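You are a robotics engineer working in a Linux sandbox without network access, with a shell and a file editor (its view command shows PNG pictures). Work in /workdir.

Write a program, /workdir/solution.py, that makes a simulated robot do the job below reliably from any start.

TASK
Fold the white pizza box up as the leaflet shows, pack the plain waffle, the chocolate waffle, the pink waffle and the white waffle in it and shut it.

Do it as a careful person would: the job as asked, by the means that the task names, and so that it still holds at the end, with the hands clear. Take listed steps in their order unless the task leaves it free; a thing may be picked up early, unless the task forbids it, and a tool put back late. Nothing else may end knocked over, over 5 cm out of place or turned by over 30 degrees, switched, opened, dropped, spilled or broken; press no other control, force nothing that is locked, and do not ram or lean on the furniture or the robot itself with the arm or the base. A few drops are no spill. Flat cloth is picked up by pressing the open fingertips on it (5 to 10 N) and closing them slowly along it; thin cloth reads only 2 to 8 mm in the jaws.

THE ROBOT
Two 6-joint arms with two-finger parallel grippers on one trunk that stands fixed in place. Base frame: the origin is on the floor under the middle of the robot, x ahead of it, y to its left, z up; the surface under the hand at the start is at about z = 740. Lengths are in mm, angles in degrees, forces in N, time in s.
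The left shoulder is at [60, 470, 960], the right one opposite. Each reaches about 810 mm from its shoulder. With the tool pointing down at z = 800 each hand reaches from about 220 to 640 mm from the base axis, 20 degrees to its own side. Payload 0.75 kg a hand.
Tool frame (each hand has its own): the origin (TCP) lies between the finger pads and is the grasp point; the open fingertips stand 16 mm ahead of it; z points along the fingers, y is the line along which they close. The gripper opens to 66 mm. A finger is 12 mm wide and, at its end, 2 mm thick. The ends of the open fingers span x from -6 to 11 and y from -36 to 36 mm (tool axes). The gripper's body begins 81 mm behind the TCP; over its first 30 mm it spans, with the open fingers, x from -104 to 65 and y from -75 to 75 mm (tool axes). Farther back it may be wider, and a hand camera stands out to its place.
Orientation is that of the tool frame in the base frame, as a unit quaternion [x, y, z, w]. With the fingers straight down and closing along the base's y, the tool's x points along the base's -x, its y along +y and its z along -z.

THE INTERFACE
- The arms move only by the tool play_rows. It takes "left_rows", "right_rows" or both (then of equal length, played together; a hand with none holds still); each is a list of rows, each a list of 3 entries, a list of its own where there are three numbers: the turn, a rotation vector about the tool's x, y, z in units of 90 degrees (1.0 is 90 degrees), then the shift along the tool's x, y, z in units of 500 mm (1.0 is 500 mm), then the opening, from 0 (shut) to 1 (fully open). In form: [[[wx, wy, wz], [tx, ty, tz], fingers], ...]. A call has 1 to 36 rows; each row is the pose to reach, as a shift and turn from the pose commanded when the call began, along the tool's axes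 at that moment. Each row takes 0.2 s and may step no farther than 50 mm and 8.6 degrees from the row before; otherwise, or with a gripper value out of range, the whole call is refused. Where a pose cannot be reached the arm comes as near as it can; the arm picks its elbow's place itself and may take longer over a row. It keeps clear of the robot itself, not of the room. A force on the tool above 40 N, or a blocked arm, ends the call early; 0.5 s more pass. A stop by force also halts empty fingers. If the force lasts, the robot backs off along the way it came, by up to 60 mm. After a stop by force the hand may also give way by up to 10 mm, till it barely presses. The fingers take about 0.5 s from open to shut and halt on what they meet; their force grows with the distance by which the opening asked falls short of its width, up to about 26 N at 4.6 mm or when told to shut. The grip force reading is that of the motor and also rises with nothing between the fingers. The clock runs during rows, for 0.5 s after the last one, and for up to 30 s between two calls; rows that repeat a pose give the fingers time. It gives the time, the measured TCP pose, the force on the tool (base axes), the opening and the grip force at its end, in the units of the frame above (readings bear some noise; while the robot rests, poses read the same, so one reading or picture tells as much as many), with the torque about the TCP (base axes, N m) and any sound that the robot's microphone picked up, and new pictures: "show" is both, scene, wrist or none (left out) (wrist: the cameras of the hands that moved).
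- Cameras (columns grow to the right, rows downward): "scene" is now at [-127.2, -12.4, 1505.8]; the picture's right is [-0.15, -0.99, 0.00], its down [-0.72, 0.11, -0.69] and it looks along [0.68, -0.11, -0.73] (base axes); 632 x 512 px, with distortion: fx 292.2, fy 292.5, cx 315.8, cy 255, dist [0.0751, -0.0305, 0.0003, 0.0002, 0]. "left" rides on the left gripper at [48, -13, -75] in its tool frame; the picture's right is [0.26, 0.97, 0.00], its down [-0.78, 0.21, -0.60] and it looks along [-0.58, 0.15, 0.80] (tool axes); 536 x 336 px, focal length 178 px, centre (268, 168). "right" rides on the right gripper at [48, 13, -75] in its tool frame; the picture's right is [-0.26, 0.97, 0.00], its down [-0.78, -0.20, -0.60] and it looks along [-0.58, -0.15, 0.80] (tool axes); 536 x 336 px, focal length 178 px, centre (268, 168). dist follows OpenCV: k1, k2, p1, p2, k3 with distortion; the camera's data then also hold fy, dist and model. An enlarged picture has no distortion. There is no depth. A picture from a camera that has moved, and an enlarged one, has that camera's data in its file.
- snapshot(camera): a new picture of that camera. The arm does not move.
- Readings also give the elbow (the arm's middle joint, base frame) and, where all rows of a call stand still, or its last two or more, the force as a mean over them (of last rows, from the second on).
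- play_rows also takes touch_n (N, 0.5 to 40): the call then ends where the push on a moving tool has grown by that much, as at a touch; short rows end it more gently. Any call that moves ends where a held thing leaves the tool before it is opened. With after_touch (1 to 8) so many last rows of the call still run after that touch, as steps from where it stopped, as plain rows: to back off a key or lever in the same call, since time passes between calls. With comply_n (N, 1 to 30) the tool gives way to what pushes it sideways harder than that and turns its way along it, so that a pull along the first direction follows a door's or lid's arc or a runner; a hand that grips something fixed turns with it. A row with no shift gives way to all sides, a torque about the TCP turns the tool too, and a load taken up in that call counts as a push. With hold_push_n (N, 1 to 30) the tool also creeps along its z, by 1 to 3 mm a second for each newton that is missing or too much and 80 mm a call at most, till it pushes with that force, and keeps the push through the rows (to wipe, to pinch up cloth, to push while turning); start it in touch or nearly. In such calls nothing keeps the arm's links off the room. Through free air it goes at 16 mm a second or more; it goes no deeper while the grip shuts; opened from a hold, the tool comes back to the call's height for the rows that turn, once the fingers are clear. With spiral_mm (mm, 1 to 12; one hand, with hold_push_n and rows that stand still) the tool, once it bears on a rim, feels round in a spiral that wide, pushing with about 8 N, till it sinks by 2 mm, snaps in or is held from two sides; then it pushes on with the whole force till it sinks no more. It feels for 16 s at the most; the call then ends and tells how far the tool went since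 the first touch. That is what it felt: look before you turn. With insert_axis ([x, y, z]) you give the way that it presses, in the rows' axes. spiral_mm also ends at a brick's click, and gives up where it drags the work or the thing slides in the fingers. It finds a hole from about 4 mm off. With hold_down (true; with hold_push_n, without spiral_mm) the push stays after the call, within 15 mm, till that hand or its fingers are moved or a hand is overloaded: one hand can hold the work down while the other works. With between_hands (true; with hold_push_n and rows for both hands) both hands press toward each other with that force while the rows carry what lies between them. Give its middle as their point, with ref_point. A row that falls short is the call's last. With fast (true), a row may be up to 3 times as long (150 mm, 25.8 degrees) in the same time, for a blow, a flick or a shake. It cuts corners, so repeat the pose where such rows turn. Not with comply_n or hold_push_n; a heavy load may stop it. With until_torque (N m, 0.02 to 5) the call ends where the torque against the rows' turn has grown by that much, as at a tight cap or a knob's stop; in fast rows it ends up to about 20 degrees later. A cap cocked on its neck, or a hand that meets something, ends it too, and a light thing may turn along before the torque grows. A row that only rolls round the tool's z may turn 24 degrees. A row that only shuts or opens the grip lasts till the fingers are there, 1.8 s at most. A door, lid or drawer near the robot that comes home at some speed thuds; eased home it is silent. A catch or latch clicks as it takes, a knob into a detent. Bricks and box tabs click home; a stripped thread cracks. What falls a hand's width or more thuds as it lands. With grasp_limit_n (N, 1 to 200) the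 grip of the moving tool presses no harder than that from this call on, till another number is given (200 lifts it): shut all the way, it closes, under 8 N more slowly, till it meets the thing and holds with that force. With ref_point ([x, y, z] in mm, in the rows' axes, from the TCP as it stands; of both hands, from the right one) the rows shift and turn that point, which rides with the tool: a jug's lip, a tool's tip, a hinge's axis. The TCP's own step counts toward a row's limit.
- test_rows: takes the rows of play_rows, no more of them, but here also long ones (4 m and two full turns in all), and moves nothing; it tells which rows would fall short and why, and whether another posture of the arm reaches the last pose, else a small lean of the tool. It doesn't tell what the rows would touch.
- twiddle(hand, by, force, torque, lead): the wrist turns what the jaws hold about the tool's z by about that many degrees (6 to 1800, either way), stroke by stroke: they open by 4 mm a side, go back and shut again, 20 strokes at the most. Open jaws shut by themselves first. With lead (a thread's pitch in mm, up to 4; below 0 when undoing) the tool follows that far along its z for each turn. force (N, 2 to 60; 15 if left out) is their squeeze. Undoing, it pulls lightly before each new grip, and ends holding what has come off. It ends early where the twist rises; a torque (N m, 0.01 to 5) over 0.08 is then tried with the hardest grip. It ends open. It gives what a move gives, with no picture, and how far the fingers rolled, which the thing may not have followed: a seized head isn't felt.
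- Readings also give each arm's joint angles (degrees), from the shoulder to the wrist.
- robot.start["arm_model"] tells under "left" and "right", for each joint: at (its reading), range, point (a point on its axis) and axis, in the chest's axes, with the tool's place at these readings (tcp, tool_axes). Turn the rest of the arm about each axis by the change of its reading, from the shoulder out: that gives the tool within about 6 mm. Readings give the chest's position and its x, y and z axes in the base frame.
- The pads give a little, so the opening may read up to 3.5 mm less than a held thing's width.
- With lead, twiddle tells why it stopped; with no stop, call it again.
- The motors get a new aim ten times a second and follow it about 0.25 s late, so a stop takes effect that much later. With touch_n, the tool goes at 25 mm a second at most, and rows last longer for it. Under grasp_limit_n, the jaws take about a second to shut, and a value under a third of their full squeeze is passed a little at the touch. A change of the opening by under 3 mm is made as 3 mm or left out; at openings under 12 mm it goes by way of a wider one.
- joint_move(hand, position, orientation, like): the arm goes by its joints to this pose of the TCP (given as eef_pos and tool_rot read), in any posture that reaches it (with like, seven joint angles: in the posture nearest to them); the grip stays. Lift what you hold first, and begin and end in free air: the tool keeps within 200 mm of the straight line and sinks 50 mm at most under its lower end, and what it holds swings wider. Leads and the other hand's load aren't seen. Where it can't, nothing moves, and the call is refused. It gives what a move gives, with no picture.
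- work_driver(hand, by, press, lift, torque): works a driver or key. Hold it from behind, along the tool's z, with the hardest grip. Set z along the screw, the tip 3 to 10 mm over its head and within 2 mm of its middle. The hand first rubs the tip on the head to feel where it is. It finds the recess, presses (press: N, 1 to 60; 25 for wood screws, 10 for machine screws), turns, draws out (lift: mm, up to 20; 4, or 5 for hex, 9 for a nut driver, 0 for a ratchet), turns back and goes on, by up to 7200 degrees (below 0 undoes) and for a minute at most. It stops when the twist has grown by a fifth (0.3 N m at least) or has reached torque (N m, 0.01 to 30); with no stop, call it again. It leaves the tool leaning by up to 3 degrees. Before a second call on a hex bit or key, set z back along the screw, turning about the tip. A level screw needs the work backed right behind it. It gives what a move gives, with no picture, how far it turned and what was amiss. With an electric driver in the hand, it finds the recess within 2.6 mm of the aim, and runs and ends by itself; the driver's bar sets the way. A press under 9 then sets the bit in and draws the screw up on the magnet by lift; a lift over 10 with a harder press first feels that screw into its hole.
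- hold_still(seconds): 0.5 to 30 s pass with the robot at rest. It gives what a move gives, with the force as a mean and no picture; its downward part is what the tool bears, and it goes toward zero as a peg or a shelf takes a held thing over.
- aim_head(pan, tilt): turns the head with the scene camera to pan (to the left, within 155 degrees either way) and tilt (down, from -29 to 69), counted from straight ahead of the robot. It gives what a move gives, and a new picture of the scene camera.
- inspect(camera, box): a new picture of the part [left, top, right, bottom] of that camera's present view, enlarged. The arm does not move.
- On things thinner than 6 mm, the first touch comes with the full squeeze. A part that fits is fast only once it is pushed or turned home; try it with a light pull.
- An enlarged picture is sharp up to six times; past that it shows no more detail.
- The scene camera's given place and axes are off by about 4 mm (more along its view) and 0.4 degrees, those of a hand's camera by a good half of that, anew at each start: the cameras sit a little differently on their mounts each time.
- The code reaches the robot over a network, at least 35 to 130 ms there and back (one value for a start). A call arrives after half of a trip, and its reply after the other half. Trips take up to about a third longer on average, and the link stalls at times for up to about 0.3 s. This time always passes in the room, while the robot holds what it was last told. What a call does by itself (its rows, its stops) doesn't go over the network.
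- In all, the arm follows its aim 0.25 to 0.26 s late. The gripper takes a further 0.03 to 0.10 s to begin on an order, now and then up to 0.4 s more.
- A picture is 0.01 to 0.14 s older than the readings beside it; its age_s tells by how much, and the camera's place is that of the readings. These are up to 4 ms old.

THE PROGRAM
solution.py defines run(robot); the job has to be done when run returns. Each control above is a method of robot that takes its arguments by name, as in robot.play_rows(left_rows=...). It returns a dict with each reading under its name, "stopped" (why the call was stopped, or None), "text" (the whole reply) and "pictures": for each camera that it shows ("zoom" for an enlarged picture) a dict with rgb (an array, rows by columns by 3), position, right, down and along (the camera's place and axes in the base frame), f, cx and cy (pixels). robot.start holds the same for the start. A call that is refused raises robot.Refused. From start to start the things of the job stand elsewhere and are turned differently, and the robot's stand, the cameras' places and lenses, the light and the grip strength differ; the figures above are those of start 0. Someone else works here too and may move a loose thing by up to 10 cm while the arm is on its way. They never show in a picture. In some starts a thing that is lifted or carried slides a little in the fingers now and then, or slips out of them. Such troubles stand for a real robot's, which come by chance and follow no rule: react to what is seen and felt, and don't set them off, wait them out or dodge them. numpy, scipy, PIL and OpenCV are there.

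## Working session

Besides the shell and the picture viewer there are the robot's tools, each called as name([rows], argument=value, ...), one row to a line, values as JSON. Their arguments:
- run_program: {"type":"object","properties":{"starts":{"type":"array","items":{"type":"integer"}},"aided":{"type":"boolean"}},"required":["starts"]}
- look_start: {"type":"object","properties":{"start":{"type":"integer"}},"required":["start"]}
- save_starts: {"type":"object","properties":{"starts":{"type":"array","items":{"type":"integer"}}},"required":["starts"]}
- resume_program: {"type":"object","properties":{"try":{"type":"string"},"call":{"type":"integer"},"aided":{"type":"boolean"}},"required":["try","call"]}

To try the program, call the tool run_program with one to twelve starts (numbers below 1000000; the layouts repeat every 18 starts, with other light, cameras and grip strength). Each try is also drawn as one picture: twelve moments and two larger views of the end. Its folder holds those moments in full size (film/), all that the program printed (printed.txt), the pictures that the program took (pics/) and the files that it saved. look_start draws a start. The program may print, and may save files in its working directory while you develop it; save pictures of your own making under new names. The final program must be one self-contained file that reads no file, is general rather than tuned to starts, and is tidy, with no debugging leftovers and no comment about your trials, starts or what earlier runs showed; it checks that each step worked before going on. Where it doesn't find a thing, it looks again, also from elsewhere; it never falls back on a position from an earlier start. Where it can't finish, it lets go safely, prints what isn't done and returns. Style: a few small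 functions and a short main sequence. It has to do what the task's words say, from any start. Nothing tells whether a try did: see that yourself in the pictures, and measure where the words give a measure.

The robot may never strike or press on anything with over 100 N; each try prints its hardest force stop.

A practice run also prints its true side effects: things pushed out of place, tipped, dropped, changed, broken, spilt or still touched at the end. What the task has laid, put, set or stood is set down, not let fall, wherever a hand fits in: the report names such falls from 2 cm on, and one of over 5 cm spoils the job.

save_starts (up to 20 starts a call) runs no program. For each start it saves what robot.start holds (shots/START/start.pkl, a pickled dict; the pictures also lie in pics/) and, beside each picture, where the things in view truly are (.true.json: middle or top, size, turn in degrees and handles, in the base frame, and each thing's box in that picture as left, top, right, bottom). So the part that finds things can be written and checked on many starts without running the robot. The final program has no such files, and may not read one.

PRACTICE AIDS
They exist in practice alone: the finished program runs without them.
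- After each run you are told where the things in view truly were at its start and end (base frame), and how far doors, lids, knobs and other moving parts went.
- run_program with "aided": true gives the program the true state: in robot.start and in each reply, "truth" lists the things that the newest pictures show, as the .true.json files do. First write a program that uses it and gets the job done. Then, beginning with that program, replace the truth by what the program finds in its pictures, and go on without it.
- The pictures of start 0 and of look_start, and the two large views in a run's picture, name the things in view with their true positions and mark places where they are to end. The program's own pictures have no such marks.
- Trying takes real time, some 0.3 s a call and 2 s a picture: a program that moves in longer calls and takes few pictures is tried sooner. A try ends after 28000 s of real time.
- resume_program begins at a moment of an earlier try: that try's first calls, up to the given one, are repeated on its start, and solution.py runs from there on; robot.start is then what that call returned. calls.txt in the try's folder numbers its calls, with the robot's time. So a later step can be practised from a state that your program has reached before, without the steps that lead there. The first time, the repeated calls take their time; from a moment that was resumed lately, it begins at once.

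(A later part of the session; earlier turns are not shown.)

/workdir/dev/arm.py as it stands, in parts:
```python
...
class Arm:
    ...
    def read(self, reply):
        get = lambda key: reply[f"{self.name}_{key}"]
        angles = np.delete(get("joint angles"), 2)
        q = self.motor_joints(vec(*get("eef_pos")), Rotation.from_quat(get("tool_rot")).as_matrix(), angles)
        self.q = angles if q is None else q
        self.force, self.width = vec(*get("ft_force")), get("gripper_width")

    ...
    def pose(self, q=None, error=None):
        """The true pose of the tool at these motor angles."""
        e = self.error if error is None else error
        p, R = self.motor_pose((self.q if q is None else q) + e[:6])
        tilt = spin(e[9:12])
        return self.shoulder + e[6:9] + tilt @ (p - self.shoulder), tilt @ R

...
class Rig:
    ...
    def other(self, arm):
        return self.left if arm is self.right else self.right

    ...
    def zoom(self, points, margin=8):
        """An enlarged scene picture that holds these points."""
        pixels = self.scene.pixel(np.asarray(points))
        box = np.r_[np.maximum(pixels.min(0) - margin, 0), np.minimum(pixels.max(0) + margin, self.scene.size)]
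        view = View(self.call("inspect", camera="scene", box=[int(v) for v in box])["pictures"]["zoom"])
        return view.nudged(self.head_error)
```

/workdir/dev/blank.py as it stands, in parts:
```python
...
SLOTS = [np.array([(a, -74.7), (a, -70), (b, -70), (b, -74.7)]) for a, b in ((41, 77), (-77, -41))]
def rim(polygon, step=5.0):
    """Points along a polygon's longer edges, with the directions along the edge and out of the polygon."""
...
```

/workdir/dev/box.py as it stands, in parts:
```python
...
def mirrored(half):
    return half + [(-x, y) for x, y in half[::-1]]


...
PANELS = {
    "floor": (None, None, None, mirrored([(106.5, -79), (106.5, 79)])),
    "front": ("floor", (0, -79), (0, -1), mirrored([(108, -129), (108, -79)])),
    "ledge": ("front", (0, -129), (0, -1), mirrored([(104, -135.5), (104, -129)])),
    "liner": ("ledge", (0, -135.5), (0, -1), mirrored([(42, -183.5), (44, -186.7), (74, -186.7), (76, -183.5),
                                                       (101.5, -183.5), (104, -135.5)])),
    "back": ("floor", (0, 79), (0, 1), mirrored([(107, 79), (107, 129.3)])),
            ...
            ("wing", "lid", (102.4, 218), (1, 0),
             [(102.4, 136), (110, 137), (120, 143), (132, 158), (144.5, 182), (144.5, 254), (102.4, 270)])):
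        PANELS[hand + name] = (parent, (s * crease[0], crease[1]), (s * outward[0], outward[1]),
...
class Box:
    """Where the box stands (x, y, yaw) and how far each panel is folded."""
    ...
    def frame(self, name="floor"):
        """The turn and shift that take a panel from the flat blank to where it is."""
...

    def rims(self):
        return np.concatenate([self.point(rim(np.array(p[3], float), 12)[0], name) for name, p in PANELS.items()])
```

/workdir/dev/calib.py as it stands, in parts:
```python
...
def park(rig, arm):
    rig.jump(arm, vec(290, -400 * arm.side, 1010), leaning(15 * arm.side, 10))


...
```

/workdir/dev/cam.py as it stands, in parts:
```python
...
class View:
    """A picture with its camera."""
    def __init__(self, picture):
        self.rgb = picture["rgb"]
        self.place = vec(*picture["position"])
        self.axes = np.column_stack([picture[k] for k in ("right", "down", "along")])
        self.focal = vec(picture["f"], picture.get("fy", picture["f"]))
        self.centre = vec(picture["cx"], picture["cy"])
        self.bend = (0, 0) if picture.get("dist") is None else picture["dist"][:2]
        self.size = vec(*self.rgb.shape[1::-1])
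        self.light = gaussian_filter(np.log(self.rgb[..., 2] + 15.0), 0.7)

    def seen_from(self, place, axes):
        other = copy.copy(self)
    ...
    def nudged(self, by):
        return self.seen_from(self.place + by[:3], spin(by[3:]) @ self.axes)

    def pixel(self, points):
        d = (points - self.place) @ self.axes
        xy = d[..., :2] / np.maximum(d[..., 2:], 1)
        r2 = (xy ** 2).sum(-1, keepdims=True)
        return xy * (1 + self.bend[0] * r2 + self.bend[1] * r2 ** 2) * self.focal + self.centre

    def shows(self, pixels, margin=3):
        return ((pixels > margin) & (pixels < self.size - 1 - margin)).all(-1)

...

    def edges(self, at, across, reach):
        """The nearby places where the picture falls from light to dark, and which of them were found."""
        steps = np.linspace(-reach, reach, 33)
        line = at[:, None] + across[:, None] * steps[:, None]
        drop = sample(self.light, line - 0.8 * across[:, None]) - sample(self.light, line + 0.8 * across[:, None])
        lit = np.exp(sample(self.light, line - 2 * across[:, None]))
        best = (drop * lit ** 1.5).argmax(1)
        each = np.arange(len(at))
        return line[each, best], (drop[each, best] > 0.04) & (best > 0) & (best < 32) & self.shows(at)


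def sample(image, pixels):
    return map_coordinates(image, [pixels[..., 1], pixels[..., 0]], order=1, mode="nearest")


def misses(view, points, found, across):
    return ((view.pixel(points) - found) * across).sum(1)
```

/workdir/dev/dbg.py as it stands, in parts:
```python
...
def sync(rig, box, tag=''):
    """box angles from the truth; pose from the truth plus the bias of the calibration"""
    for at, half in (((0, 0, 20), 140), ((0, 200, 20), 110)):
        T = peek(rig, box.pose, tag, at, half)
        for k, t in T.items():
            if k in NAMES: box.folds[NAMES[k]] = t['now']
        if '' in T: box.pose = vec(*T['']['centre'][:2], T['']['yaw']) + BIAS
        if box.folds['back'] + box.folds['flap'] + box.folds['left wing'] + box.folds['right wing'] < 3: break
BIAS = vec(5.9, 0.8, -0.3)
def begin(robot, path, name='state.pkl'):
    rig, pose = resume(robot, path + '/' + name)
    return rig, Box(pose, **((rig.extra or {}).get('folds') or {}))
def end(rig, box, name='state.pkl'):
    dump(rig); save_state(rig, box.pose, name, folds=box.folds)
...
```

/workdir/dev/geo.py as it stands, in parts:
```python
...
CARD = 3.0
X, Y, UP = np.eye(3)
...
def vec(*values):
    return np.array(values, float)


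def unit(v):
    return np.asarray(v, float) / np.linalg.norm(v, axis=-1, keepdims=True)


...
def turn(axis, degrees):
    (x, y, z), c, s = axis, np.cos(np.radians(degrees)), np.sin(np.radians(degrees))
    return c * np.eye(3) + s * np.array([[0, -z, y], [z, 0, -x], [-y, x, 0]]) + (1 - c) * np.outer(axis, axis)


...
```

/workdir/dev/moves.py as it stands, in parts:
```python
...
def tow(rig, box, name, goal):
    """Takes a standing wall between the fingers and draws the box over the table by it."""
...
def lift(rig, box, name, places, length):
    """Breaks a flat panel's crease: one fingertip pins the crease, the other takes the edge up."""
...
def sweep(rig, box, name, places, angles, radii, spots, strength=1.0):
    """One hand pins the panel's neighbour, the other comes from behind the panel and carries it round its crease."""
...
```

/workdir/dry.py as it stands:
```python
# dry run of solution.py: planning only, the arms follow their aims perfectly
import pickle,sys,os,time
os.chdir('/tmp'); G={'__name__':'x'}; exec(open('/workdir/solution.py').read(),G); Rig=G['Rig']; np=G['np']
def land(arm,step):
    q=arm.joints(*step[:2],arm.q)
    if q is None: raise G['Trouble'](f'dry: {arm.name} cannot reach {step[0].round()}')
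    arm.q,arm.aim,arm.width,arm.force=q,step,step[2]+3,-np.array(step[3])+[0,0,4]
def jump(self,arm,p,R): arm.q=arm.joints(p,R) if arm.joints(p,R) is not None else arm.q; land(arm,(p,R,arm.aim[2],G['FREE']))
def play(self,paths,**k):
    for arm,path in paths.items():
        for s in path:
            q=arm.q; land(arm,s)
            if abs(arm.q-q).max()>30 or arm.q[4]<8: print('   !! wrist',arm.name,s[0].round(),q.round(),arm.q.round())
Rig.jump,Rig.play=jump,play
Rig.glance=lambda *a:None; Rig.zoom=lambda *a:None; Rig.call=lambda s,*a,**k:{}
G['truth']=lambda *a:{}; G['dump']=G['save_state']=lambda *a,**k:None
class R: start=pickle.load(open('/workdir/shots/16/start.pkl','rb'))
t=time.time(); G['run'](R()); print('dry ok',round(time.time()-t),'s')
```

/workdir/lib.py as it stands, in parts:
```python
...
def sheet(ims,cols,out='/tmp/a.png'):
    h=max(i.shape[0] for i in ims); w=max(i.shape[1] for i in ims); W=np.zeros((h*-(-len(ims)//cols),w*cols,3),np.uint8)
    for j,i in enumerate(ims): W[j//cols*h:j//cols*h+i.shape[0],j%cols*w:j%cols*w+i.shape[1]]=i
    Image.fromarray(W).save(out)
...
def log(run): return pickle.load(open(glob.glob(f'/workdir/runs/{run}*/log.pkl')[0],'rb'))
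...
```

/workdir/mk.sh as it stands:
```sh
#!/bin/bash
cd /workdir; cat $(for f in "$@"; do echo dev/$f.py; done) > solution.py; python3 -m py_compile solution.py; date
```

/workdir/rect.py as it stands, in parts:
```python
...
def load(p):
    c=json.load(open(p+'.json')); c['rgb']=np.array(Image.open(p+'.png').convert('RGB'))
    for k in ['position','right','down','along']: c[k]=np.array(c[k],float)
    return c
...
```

View /tmp/a.png

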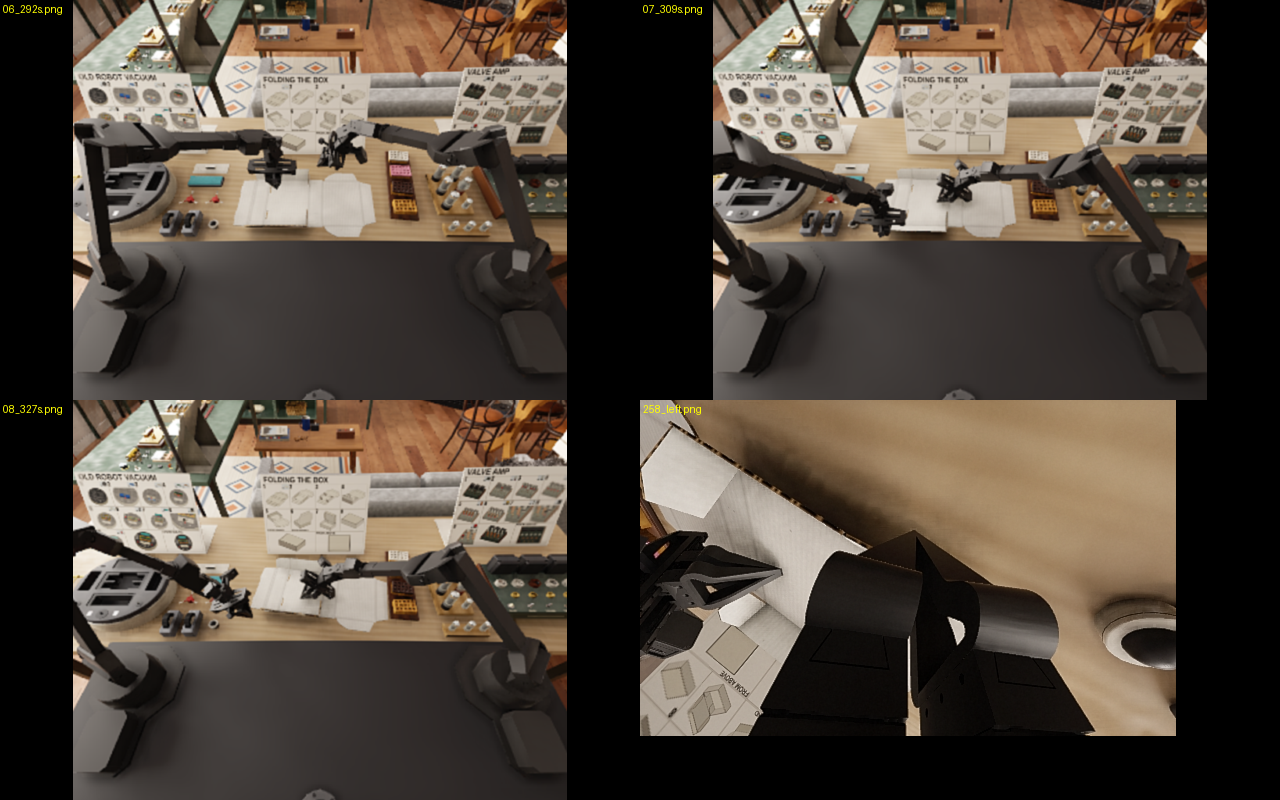

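```bash
cd /workdir
python3 - <<'E'
s=open('dev/moves.py').read()
open('dev/moves.py','w').write(s)
E
cat > dev/e14.py <<'E'


def whole(rig, box):
    park(rig, rig.left); park(rig, rig.right); sync(rig, box); rig.zoom(box.rims(), 12)


def run(robot):
    rig, box = begin(robot, '027_start16', 's0.pkl')
    box.folds.update({'left side': 76, 'right side': 73})
    try:
        whole(rig, box)
        for side, s in (('left ', -1), ('right ', 1)):
            if s > 0: tow(rig, box, 'right side', vec(430, 120, 180) + BIAS); whole(rig, box)
            for ear, e in (('front ear', -1), ('back ear', 1)):
                sweep(rig, box, side + ear, [0], (-34, 90, 160), (49, 45, 44), [(0, -30 * e), (-s * 40, -30 * e), (0, -60 * e), (-s * 40, -60 * e)], 0.4)
                whole(rig, box)
        end(rig, box, 's0.pkl')
        lift(rig, box, 'liner', [0], 48); whole(rig, box)
    finally:
        end(rig, box)
E
./mk.sh geo cam blank arm calib box plan moves dbg e14; python3 dry.py
```

```text
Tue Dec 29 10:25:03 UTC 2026
   costs [29, 999]
   leans [array([11., 22.]), array([ 3., 30.]), array([ 0., 24.]), array([-1., 11.]), array([-10.,  11.])] [-0.  -0.9  0.4]
   costs [194, 52]
   leans [array([-11., -33.]), array([ -3., -33.]), array([ -5., -33.]), array([-11., -35.]), array([-11., -43.])] [0.  0.8 0.5]
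   easiest 0 ['.', 0, 0, -1]
   grip 3.0
   costs [40, 999]
   leans [array([-11.,   0.]), array([-3., 26.]), array([ 0., 24.]), array([ 1., 10.]), array([10.,  1.])] [-1.   0.  -0.2]
   costs [248, 24]
   leans [array([-11., -11.]), array([ -3., -28.]), array([ -5., -24.]), array([-10., -14.]), array([ -1., -31.])] [-0.  -1.  -0.2]
   easiest 0 ['.', 0, 0, 1]
   lift liner w 43.0 True
dry ok 4 s
```

resume_program(try="027_start16", call=152, aided=true)

```text
start 16: the program ran to its end; ended at 418 s after 149 calls; force stops 0; side effects: none; picture: runs/030_start16/film.png
truly, at the start (base frame, mm): white pizza box middle [408.0, 100.0, 741.0], turned 178.0 degrees; plain waffle middle [346.0, -306.0, 760.0], turned -92.0 degrees; white pizza box inside top [408.0, 98.0, 743.0], turned 178.0 degrees; chocolate waffle middle [430.0, -314.0, 760.0], turned -99.0 degrees; pink waffle middle [513.0, -322.0, 760.0], turned -93.0 degrees; white waffle middle [597.0, -330.0, 760.0], turned -97.0 degrees; power valve middle [350.0, -453.0, 792.0], turned -90.0 degrees; power valve middle [415.0, -453.0, 792.0], turned -90.0 degrees; power valve middle [480.0, -453.0, 792.0], turned -90.0 degrees; waffle board middle [472.0, -318.0, 745.0], turned -95.0 degrees; rectifier valve middle [415.0, -518.0, 792.0], turned -90.0 degrees; small valve middle [260.0, -445.0, 778.0], turned -90.0 degrees; white pizza box back wall middle [404.0, -4.0, 741.0], turned to -0.0 degrees (shut 90.0, open 0.0); white pizza box right back ear middle [273.0, 2.0, 741.0], turned to 0.0 degrees (shut 90.0, open 0.0); white pizza box right side middle [277.0, 105.0, 741.0], turned to 0.0 degrees (shut 90.0, open 0.0); small valve middle [350.0, -518.0, 778.0], turned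 -90.0 degrees
truly, at the end (base frame, mm): white pizza box middle [424.0, 119.0, 742.0], turned 179.0 degrees; plain waffle middle [346.0, -306.0, 760.0], turned -92.0 degrees; white pizza box inside top [424.0, 118.0, 743.0], turned 179.0 degrees; chocolate waffle middle [430.0, -314.0, 760.0], turned -99.0 degrees; pink waffle middle [513.0, -322.0, 760.0], turned -93.0 degrees; white waffle middle [597.0, -330.0, 760.0], turned -97.0 degrees; power valve middle [350.0, -453.0, 792.0], turned -90.0 degrees; small valve middle [260.0, -445.0, 778.0], turned -90.0 degrees; small valve middle [260.0, -495.0, 778.0], turned -90.0 degrees; wheel unit middle [282.0, 436.0, 769.0], turned -90.0 degrees; power valve middle [415.0, -453.0, 792.0], turned -90.0 degrees; ball castor middle [282.0, 368.0, 753.0], turned -90.0 degrees; small valve middle [350.0, -518.0, 778.0], turned -90.0 degrees; wheel unit middle [282.0, 506.0, 769.0], turned -90.0 degrees; small valve middle [260.0, -545.0, 778.0], turned -90.0 degrees; rectifier valve middle [415.0, -518.0, 792.0], turned -90.0 degrees
truly, parts that move: white pizza box back wall turns from 90 (shut) to 0 (open) degrees: -0 at the start, -0 to 0.2 on the way, -0 at the end; white pizza box right back ear turns from 90 (shut) to 0 (open) degrees: 0 at the start, -0.2 to 165.1 on the way, 91.4 at the end; white pizza box right side turns from 90 (shut) to 0 (open) degrees: 0 at the start, 0 to 90.1 on the way, 66.3 at the end; white pizza box left side turns from 90 (shut) to 0 (open) degrees: 75.6 at the start, 67.4 to 84 on the way, 67.5 at the end; white pizza box left back ear turns from 90 (shut) to 0 (open) degrees: -0.5 at the start, -0.5 to 156.4 on the way, 86.7 at the end; white pizza box front wall turns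 from 90 (shut) to 0 (open) degrees: -0 at the start, -0.2 to -0 on the way, -0.2 at the end; white pizza box right front ear turns from 90 (shut) to 0 (open) degrees: -0.3 at the start, -0.3 to 160.9 on the way, 88.9 at the end; white pizza box lid turns from 90 (shut) to 0 (open) degrees: -0 at the start, -0 to -0 on the way, 0 at the end
   T 3   (381, 119, 742, 180, 0)
   costs [29, 999]
   leans [array([11., 22.]), array([ 3., 30.]), array([ 0., 24.]), array([-1., 11.]), array([-10.,  11.])] [-0.  -0.9  0.4]
   T 15 13 lag [-0. -1.  1.] LFe=17 Ls=84 Rs=73 (381, 118, 741, 179, 0)
   T 18 59 lag [-0.  2. -1.] LFe=62 Ls=80 (380, 118, 741, 179, 0)
   T 21 106 lag [ 0.  0. -0.] LFe=108 Ls=73 
   T 24 152 lag [-2. -0. -0.] LFe=154 Ls=68 
   T 27 160 lag [-2.  0. -1.] LFe=160 
   T 33   (380, 117, 742, 179, 0)
   costs [198, 49]
   leans [array([-11., -33.]), array([ -3., -33.]), array([ -5., -33.]), array([-11., -35.]), array([-11., -43.])] [0.  0.8 0.5]
   T 45 13 lag [-1.  2.  0.] LBe=20 LFe=89 Ls=81 (380, 117, 741, 179, 0)
   T 48 59 lag [-0.  1.  0.] LBe=60 Ls=82 
   T 51 106 lag [ 1. -0.  2.] LBe=108 Ls=74 
   T 54 152 lag [-2.  1.  0.] LBe=150 Ls=68 
   T 57 160 lag [-1.  2.  2.] LBe=156 Ls=67 
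   T 63   (380, 117, 742, 179, 0)
   easiest 0 ['.', 0, 0, -1]
   grip 5.1
   T 74   (426, 120, 742, 179, 0)
   costs [39, 999]
   leans [array([-11.,   0.]), array([-3., 26.]), array([ 0., 24.]), array([ 1., 10.]), array([10.,  1.])] [-1.   0.  -0.2]
   T 86 13 lag [-0. -0.  0.] RFe=22 LBe=87 Rs=84 (425, 119, 741, 179, 0)
   T 89 59 lag [-0. -0.  1.] RFe=60 Rs=83 
   T 92 106 lag [2. 0. 0.] RFe=112 Rs=80 (425, 118, 741, 179, 0)
   T 95 152 lag [1. 0. 0.] RFe=153 Rs=67 
   T 98 160 lag [ 0.  2. -1.] RFe=160 Rs=66 
   T 104   (425, 118, 742, 179, 0)
   costs [241, 25]
   leans [array([-11., -11.]), array([ -3., -28.]), array([ -5., -24.]), array([-10., -12.]), array([ -1., -21.])] [-1.   0.  -0.2]
   T 116 13 lag [ 1. -0. -0.] RBe=21 RFe=89 Ls=68 Rs=82 (424, 119, 741, 179, 0)
   T 119 59 lag [-0. -1. -1.] RBe=62 Rs=80 
   T 122 106 lag [ 0. -1. -1.] RBe=115 Rs=79 
   T 125 152 lag [2. 0. 1.] RBe=155 Rs=66 
   T 128 160 lag [3. 0. 2.] RBe=165 
   T 134   (424, 119, 742, 179, 0)
STATE s0.pkl at call 287
   easiest 0 ['.', 0, 0, 1]
   lift liner w 43.5 True
   T 143  iw=44 top=4 (424, 120, 742, 179, 0)
   T 148   (424, 119, 742, 179, 0)
STATE state.pkl at call 301
```

```bash
cd /workdir
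python3 - <<'E'
exec(open('/workdir/lib.py').read())
L=log('030')
sheet([L[i-1][2]['pictures']['zoom']['rgb'] for i in (4,149)],2)
print(L[148][2]['pictures']['zoom']['rgb'].shape, L[148][2]['pictures']['zoom']['f'])
E
```

```text
(511, 632, 3) 983.4
```

View /tmp/a.png

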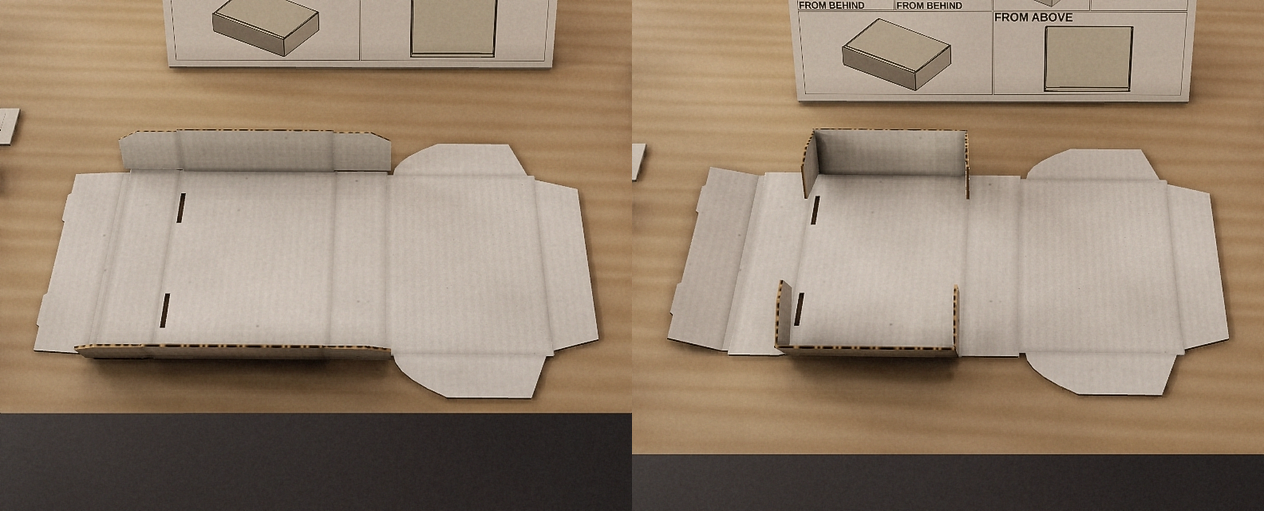

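```bash
cd /workdir; python3 - <<'E'
s=open('dev/box.py').read()
s=s.replace('''mirrored([(42, -183.5), (44, -186.7), (74, -186.7), (76, -183.5),
                                                       (101.5, -183.5), (104, -135.5)])''','''mirrored([(101.5, -183.5), (104, -135.5)])''')
s=s.replace("(102.4, 136), (110, 137), (120, 143)","(102.4, 136), (110, 137), (120, 143)")
s=s[:s.index("    def rims(self)")]+'''    def rims(self):
        return np.concatenate([self.point(RIMS[name][0][::3], name) for name in PANELS])

    def changed(self, names, by):
        """The box shifted and turned by the first three numbers, the named panels folded on by the others."""
        return Box(self.pose + by[:3], **self.folds | {name: self.folds[name] + d for name, d in zip(names, by[3:])})

    def pale(self, eye, rays):
        """Which rays from the eye end on a face of the card, not on a cut edge, in a slot or beside the box."""
        nearest, pale = np.full(len(rays), np.inf), np.zeros(len(rays), bool)
        for name, (normals, bounds, covered) in SOLIDS.items():
            R, t = self.frame(name)
            start, ways = R.T @ (eye - t), rays @ R
            rate = ways @ normals.T + 1e-12
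            meet = (bounds - normals @ start) / rate
            entry = np.where(rate < 0, meet, -np.inf)
            depth = entry.max(1)
            hit = (depth < np.where(rate > 0, meet, np.inf).min(1)) & (depth < nearest) & (depth > 0)
            x, y, _ = (start + depth[:, None] * ways).T
            slot = (name == "floor") & (np.abs(np.abs(x) - 59) < 18) & (np.abs(y + 72.35) < 2.35)
            nearest[hit], pale[hit] = depth[hit], (covered[entry.argmax(1)] & ~slot)[hit]
        return pale


def solid(name):
    """The planes that bound a panel, and which of them are covered with paper."""
    corners = np.array(PANELS[name][3], float)
    sides = np.roll(corners, -1, 0) - corners
    outward = unit(sides[:, ::-1] * (1, -1))
    joined = [any(cv2.pointPolygonTest(np.float32(other[3]), tuple(point), False) > 0 for other in PANELS.values())
              for point in corners + sides / 2 + outward]
    return (np.vstack([np.column_stack([outward, np.zeros(len(corners))]), UP, -UP]),
            np.r_[(outward * corners).sum(1), CARD, 0], np.array(joined + [True, True]))


def both_rims(name):
    """Points on the rims of both faces of a panel, and the directions along the rims."""
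    parts = [rim(np.array(PANELS[name][3], float))] + [rim(slot, 3) for slot in SLOTS if name == "floor"]
    points, along, _ = map(np.concatenate, zip(*parts))
    return np.vstack([points, points - CARD * UP]), np.vstack([along, along])


SOLIDS = {name: solid(name) for name in PANELS}
RIMS = {name: both_rims(name) for name in PANELS}


def outline(view, box, names=PANELS):
    """The rim points where pale card should end in the picture: panel by panel, and their pixels and ways out."""
    owner = np.concatenate([[name] * len(RIMS[name][0]) for name in names])
    flat = np.concatenate([RIMS[name][0] for name in names])
    points = np.concatenate([box.point(RIMS[name][0], name) for name in names])
    along = np.concatenate([RIMS[name][1] @ box.frame(name)[0].T for name in names])
    aside = np.cross(along, unit(points - view.place))
    before, beyond = (box.pale(view.place, points + step * unit(aside) - view.place) for step in (-0.4, 0.4))
    at, across = view.normals(points, along, np.where(before[:, None], aside, -aside))
    keep = (before != beyond) & view.shows(at) & (np.linalg.norm(aside, axis=1) > 0.3)
    return owner[keep], flat[keep], at[keep], across[keep]


def contrast(view, at, across, span=1.5):
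    fall = sample(view.paleness, at - span * across) - sample(view.paleness, at + span * across)
    return np.clip(fall / 0.2, 0, 1)


def placed_on(box, owner, flat):
    points = np.empty_like(flat)
    for name in set(owner):
        points[owner == name] = box.point(flat[owner == name], name)
    return points


def riders(name):
    """A panel and all that hang on it."""
    return [name] + [far for near, panel in PANELS.items() if panel[0] == name for far in riders(near)]


def scan_fold(view, box, name, angles):
    """The angle among these at which the panel's edges are best seen."""
    def support(angle):
        _, _, at, across = outline(view, Box(box.pose, **box.folds | {name: angle}), riders(name))
        return (contrast(view, at, across, 2) - 0.3).sum()
    return max(angles, key=support)


def scan_pose(view, box, shift, yaw):
    """The pose within these bounds at which the box's edges are best seen."""
    owner, flat, at, across = outline(view, box)
    points = (placed_on(box, owner, flat) - (*box.pose[:2], 0))[::3]
    shifts = np.array([(x, y, 0) for x, y in product(np.arange(-shift, shift + 1, 4.0), repeat=2)])

    def support(by):
        moved = points @ turn(UP, by).T + (*box.pose[:2], 0) + shifts[:, None]
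        scores = contrast(view, view.pixel(moved), across[::3] @ turn(UP, by)[:2, :2], 3.5).sum(1)
        return scores.max(), (*shifts[scores.argmax(), :2], by)
    return box.pose + max(map(support, np.arange(-yaw, yaw + 0.1, 1.5)))[1]


def fit_box(view, box):
    """The box that best lies on the picture's edges, and the share of its edges that are seen there."""
    names = [name for name in PANELS if abs(box.folds[name]) > 3]
    guess = box
    for reach in (6, 3, 2):
        owner, flat, at, across = outline(view, box)
        found, ok = view.edges(at, across, reach, view.paleness)
        so_far = np.array([box.folds[name] - guess.folds[name] for name in names])

        def residuals(by):
            points = placed_on(box.changed(names, by), owner[ok], flat[ok])
            return np.r_[misses(view, points, found[ok], across[ok]), (by[3:] + so_far) / 12]
        fit = least_squares(residuals, np.zeros(3 + len(names)), loss="soft_l1" if reach > 3 else "cauchy", f_scale=0.6,
                            max_nfev=8)
        box = box.changed(names, fit.x)
    return box, (np.abs(fit.fun[:ok.sum()]) < 1.2).sum() / max(len(at), 1)
'''
open('dev/box.py','w').write(s)
s=open('dev/cam.py').read()
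s=s.replace('''        self.light = gaussian_filter(np.log(self.rgb[..., 2] + 15.0), 0.7)
''','''        self.light = gaussian_filter(np.log(self.rgb[..., 2] + 15.0), 0.7)
        self.paleness = self.light - 0.6 * gaussian_filter(np.log(self.rgb[..., 0] + 15.0), 0.7)
''').replace("def edges(self, at, across, reach):","def edges(self, at, across, reach, image=None):")
s=s.replace('''        drop = sample(self.light, line - 0.8 * across[:, None]) - sample(self.light, line + 0.8 * across[:, None])
''','''        image = self.light if image is None else image
        drop = sample(image, line - 0.8 * across[:, None]) - sample(image, line + 0.8 * across[:, None])
''')
open('dev/cam.py','w').write(s)
E
cat >> lib.py <<'E'
def overlay(view, box):
    im=view.rgb.copy()
    for p in outline(view,box)[2]: cv2.circle(im,tuple(np.round(p*8).astype(int)),6,(255,0,0),-1,cv2.LINE_AA,3)
    return im
def folded(box): return ' '.join(f"{''.join(w[0] for w in k.split()) if ' ' in k else k}={v:.0f}" for k,v in box.folds.items() if abs(v)>.5)
E
python3 - <<'E'
exec(open('/workdir/lib.py').read())
L=log('030'); head=pickle.load(open('runs/030_start16/state.pkl','rb'))['head']
box=Box((392,112,183),**{'left side':60,'right side':60}); ims=[]
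for i,new in ((4,['left side','right side']),(34,['left front ear']),(64,['left back ear']),(75,[]),(105,['right front ear']),(135,['right back ear']),(149,['liner'])):
    v=View(L[i-1][2]['pictures']['zoom']).nudged(head); t=time.time()
    box.pose=scan_pose(v,box,60,9); t1=time.time()-t
    for n in new: box.folds[n]=scan_fold(v,box,n,np.arange(0,110,3.))
    box,share=fit_box(v,box); print(i,box.pose,folded(box),round(share,2),round(t1,1),round(time.time()-t,1)); ims.append(overlay(v,box))
sheet([ims[0],ims[-1]],2)
E
```

```text
4 [386.92 120.06 179.49] rs=72 ls=76 0.91 0.4 0.9
34 [386.04 118.55 179.38] rs=72 ls=69 lfe=89 0.92 0.5 0.8
64 [386.09 118.6  179.36] rs=72 ls=69 lfe=89 lbe=87 0.92 0.5 0.8
75 [431.75 121.   179.05] rs=72 ls=68 lfe=89 lbe=87 0.94 0.5 0.7
105 [430.73 119.49 179.03] rs=65 rfe=90 ls=69 lfe=89 lbe=87 0.94 0.5 0.8
135 [429.9  120.08 179.09] rs=65 rfe=90 rbe=92 ls=68 lfe=89 lbe=87 0.95 0.4 0.7
149 [429.78 120.67 179.24] liner=19 rs=65 rfe=90 rbe=92 ls=68 lfe=89 lbe=86 0.92 0.3 0.8
```

View /tmp/a.png

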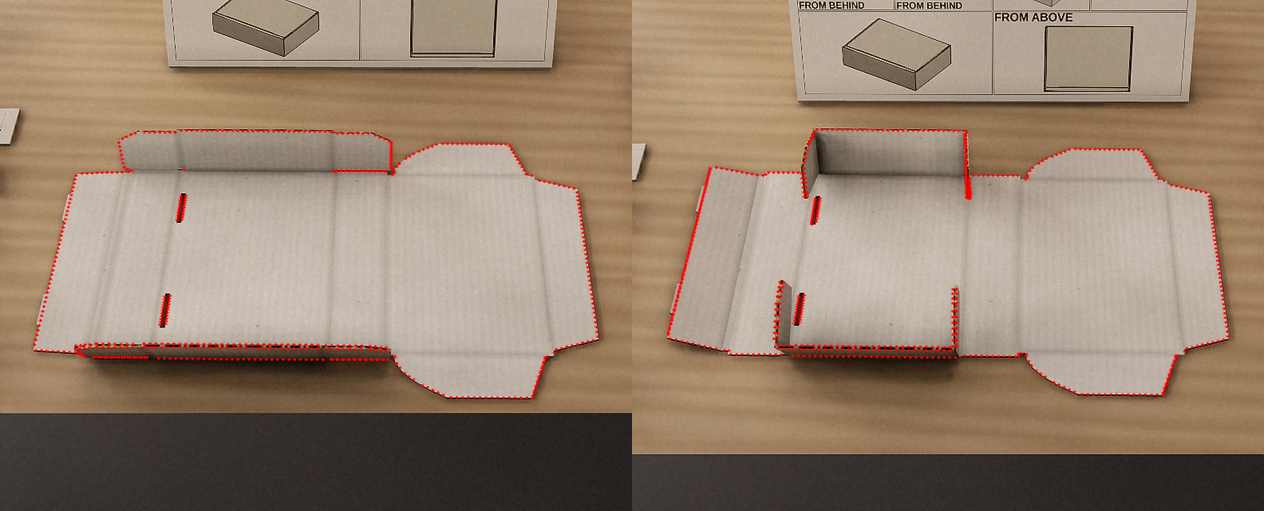

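```bash
cd /workdir && ls dev && wc -l dev/*.py && cat mk.sh
```

```text
arm.py
base.py
blank.py
box.py
calib.py
cam.py
dbg.py
e1.py
e10.py
e11.py
e12.py
e13.py
e14.py
e2.py
e3.py
e4.py
e5.py
e6.py
e7.py
e8.py
e9.py
exp.py
fit.py
geo.py
kin.py
moves.py
plan.py
  201 dev/arm.py
   60 dev/base.py
   67 dev/blank.py
  172 dev/box.py
   87 dev/calib.py
   66 dev/cam.py
   84 dev/dbg.py
   15 dev/e1.py
   66 dev/e10.py
   32 dev/e11.py
   15 dev/e12.py
   25 dev/e13.py
   20 dev/e14.py
   19 dev/e2.py
   22 dev/e3.py
   31 dev/e4.py
   40 dev/e5.py
   18 dev/e6.py
   19 dev/e7.py
   25 dev/e8.py
   45 dev/e9.py
   14 dev/exp.py
    3 dev/fit.py
   74 dev/geo.py
   22 dev/kin.py
  120 dev/moves.py
   87 dev/plan.py
 1449 total
#!/bin/bash
cd /workdir; cat $(for f in "$@"; do echo dev/$f.py; done) > solution.py; python3 -m py_compile solution.py; date
```

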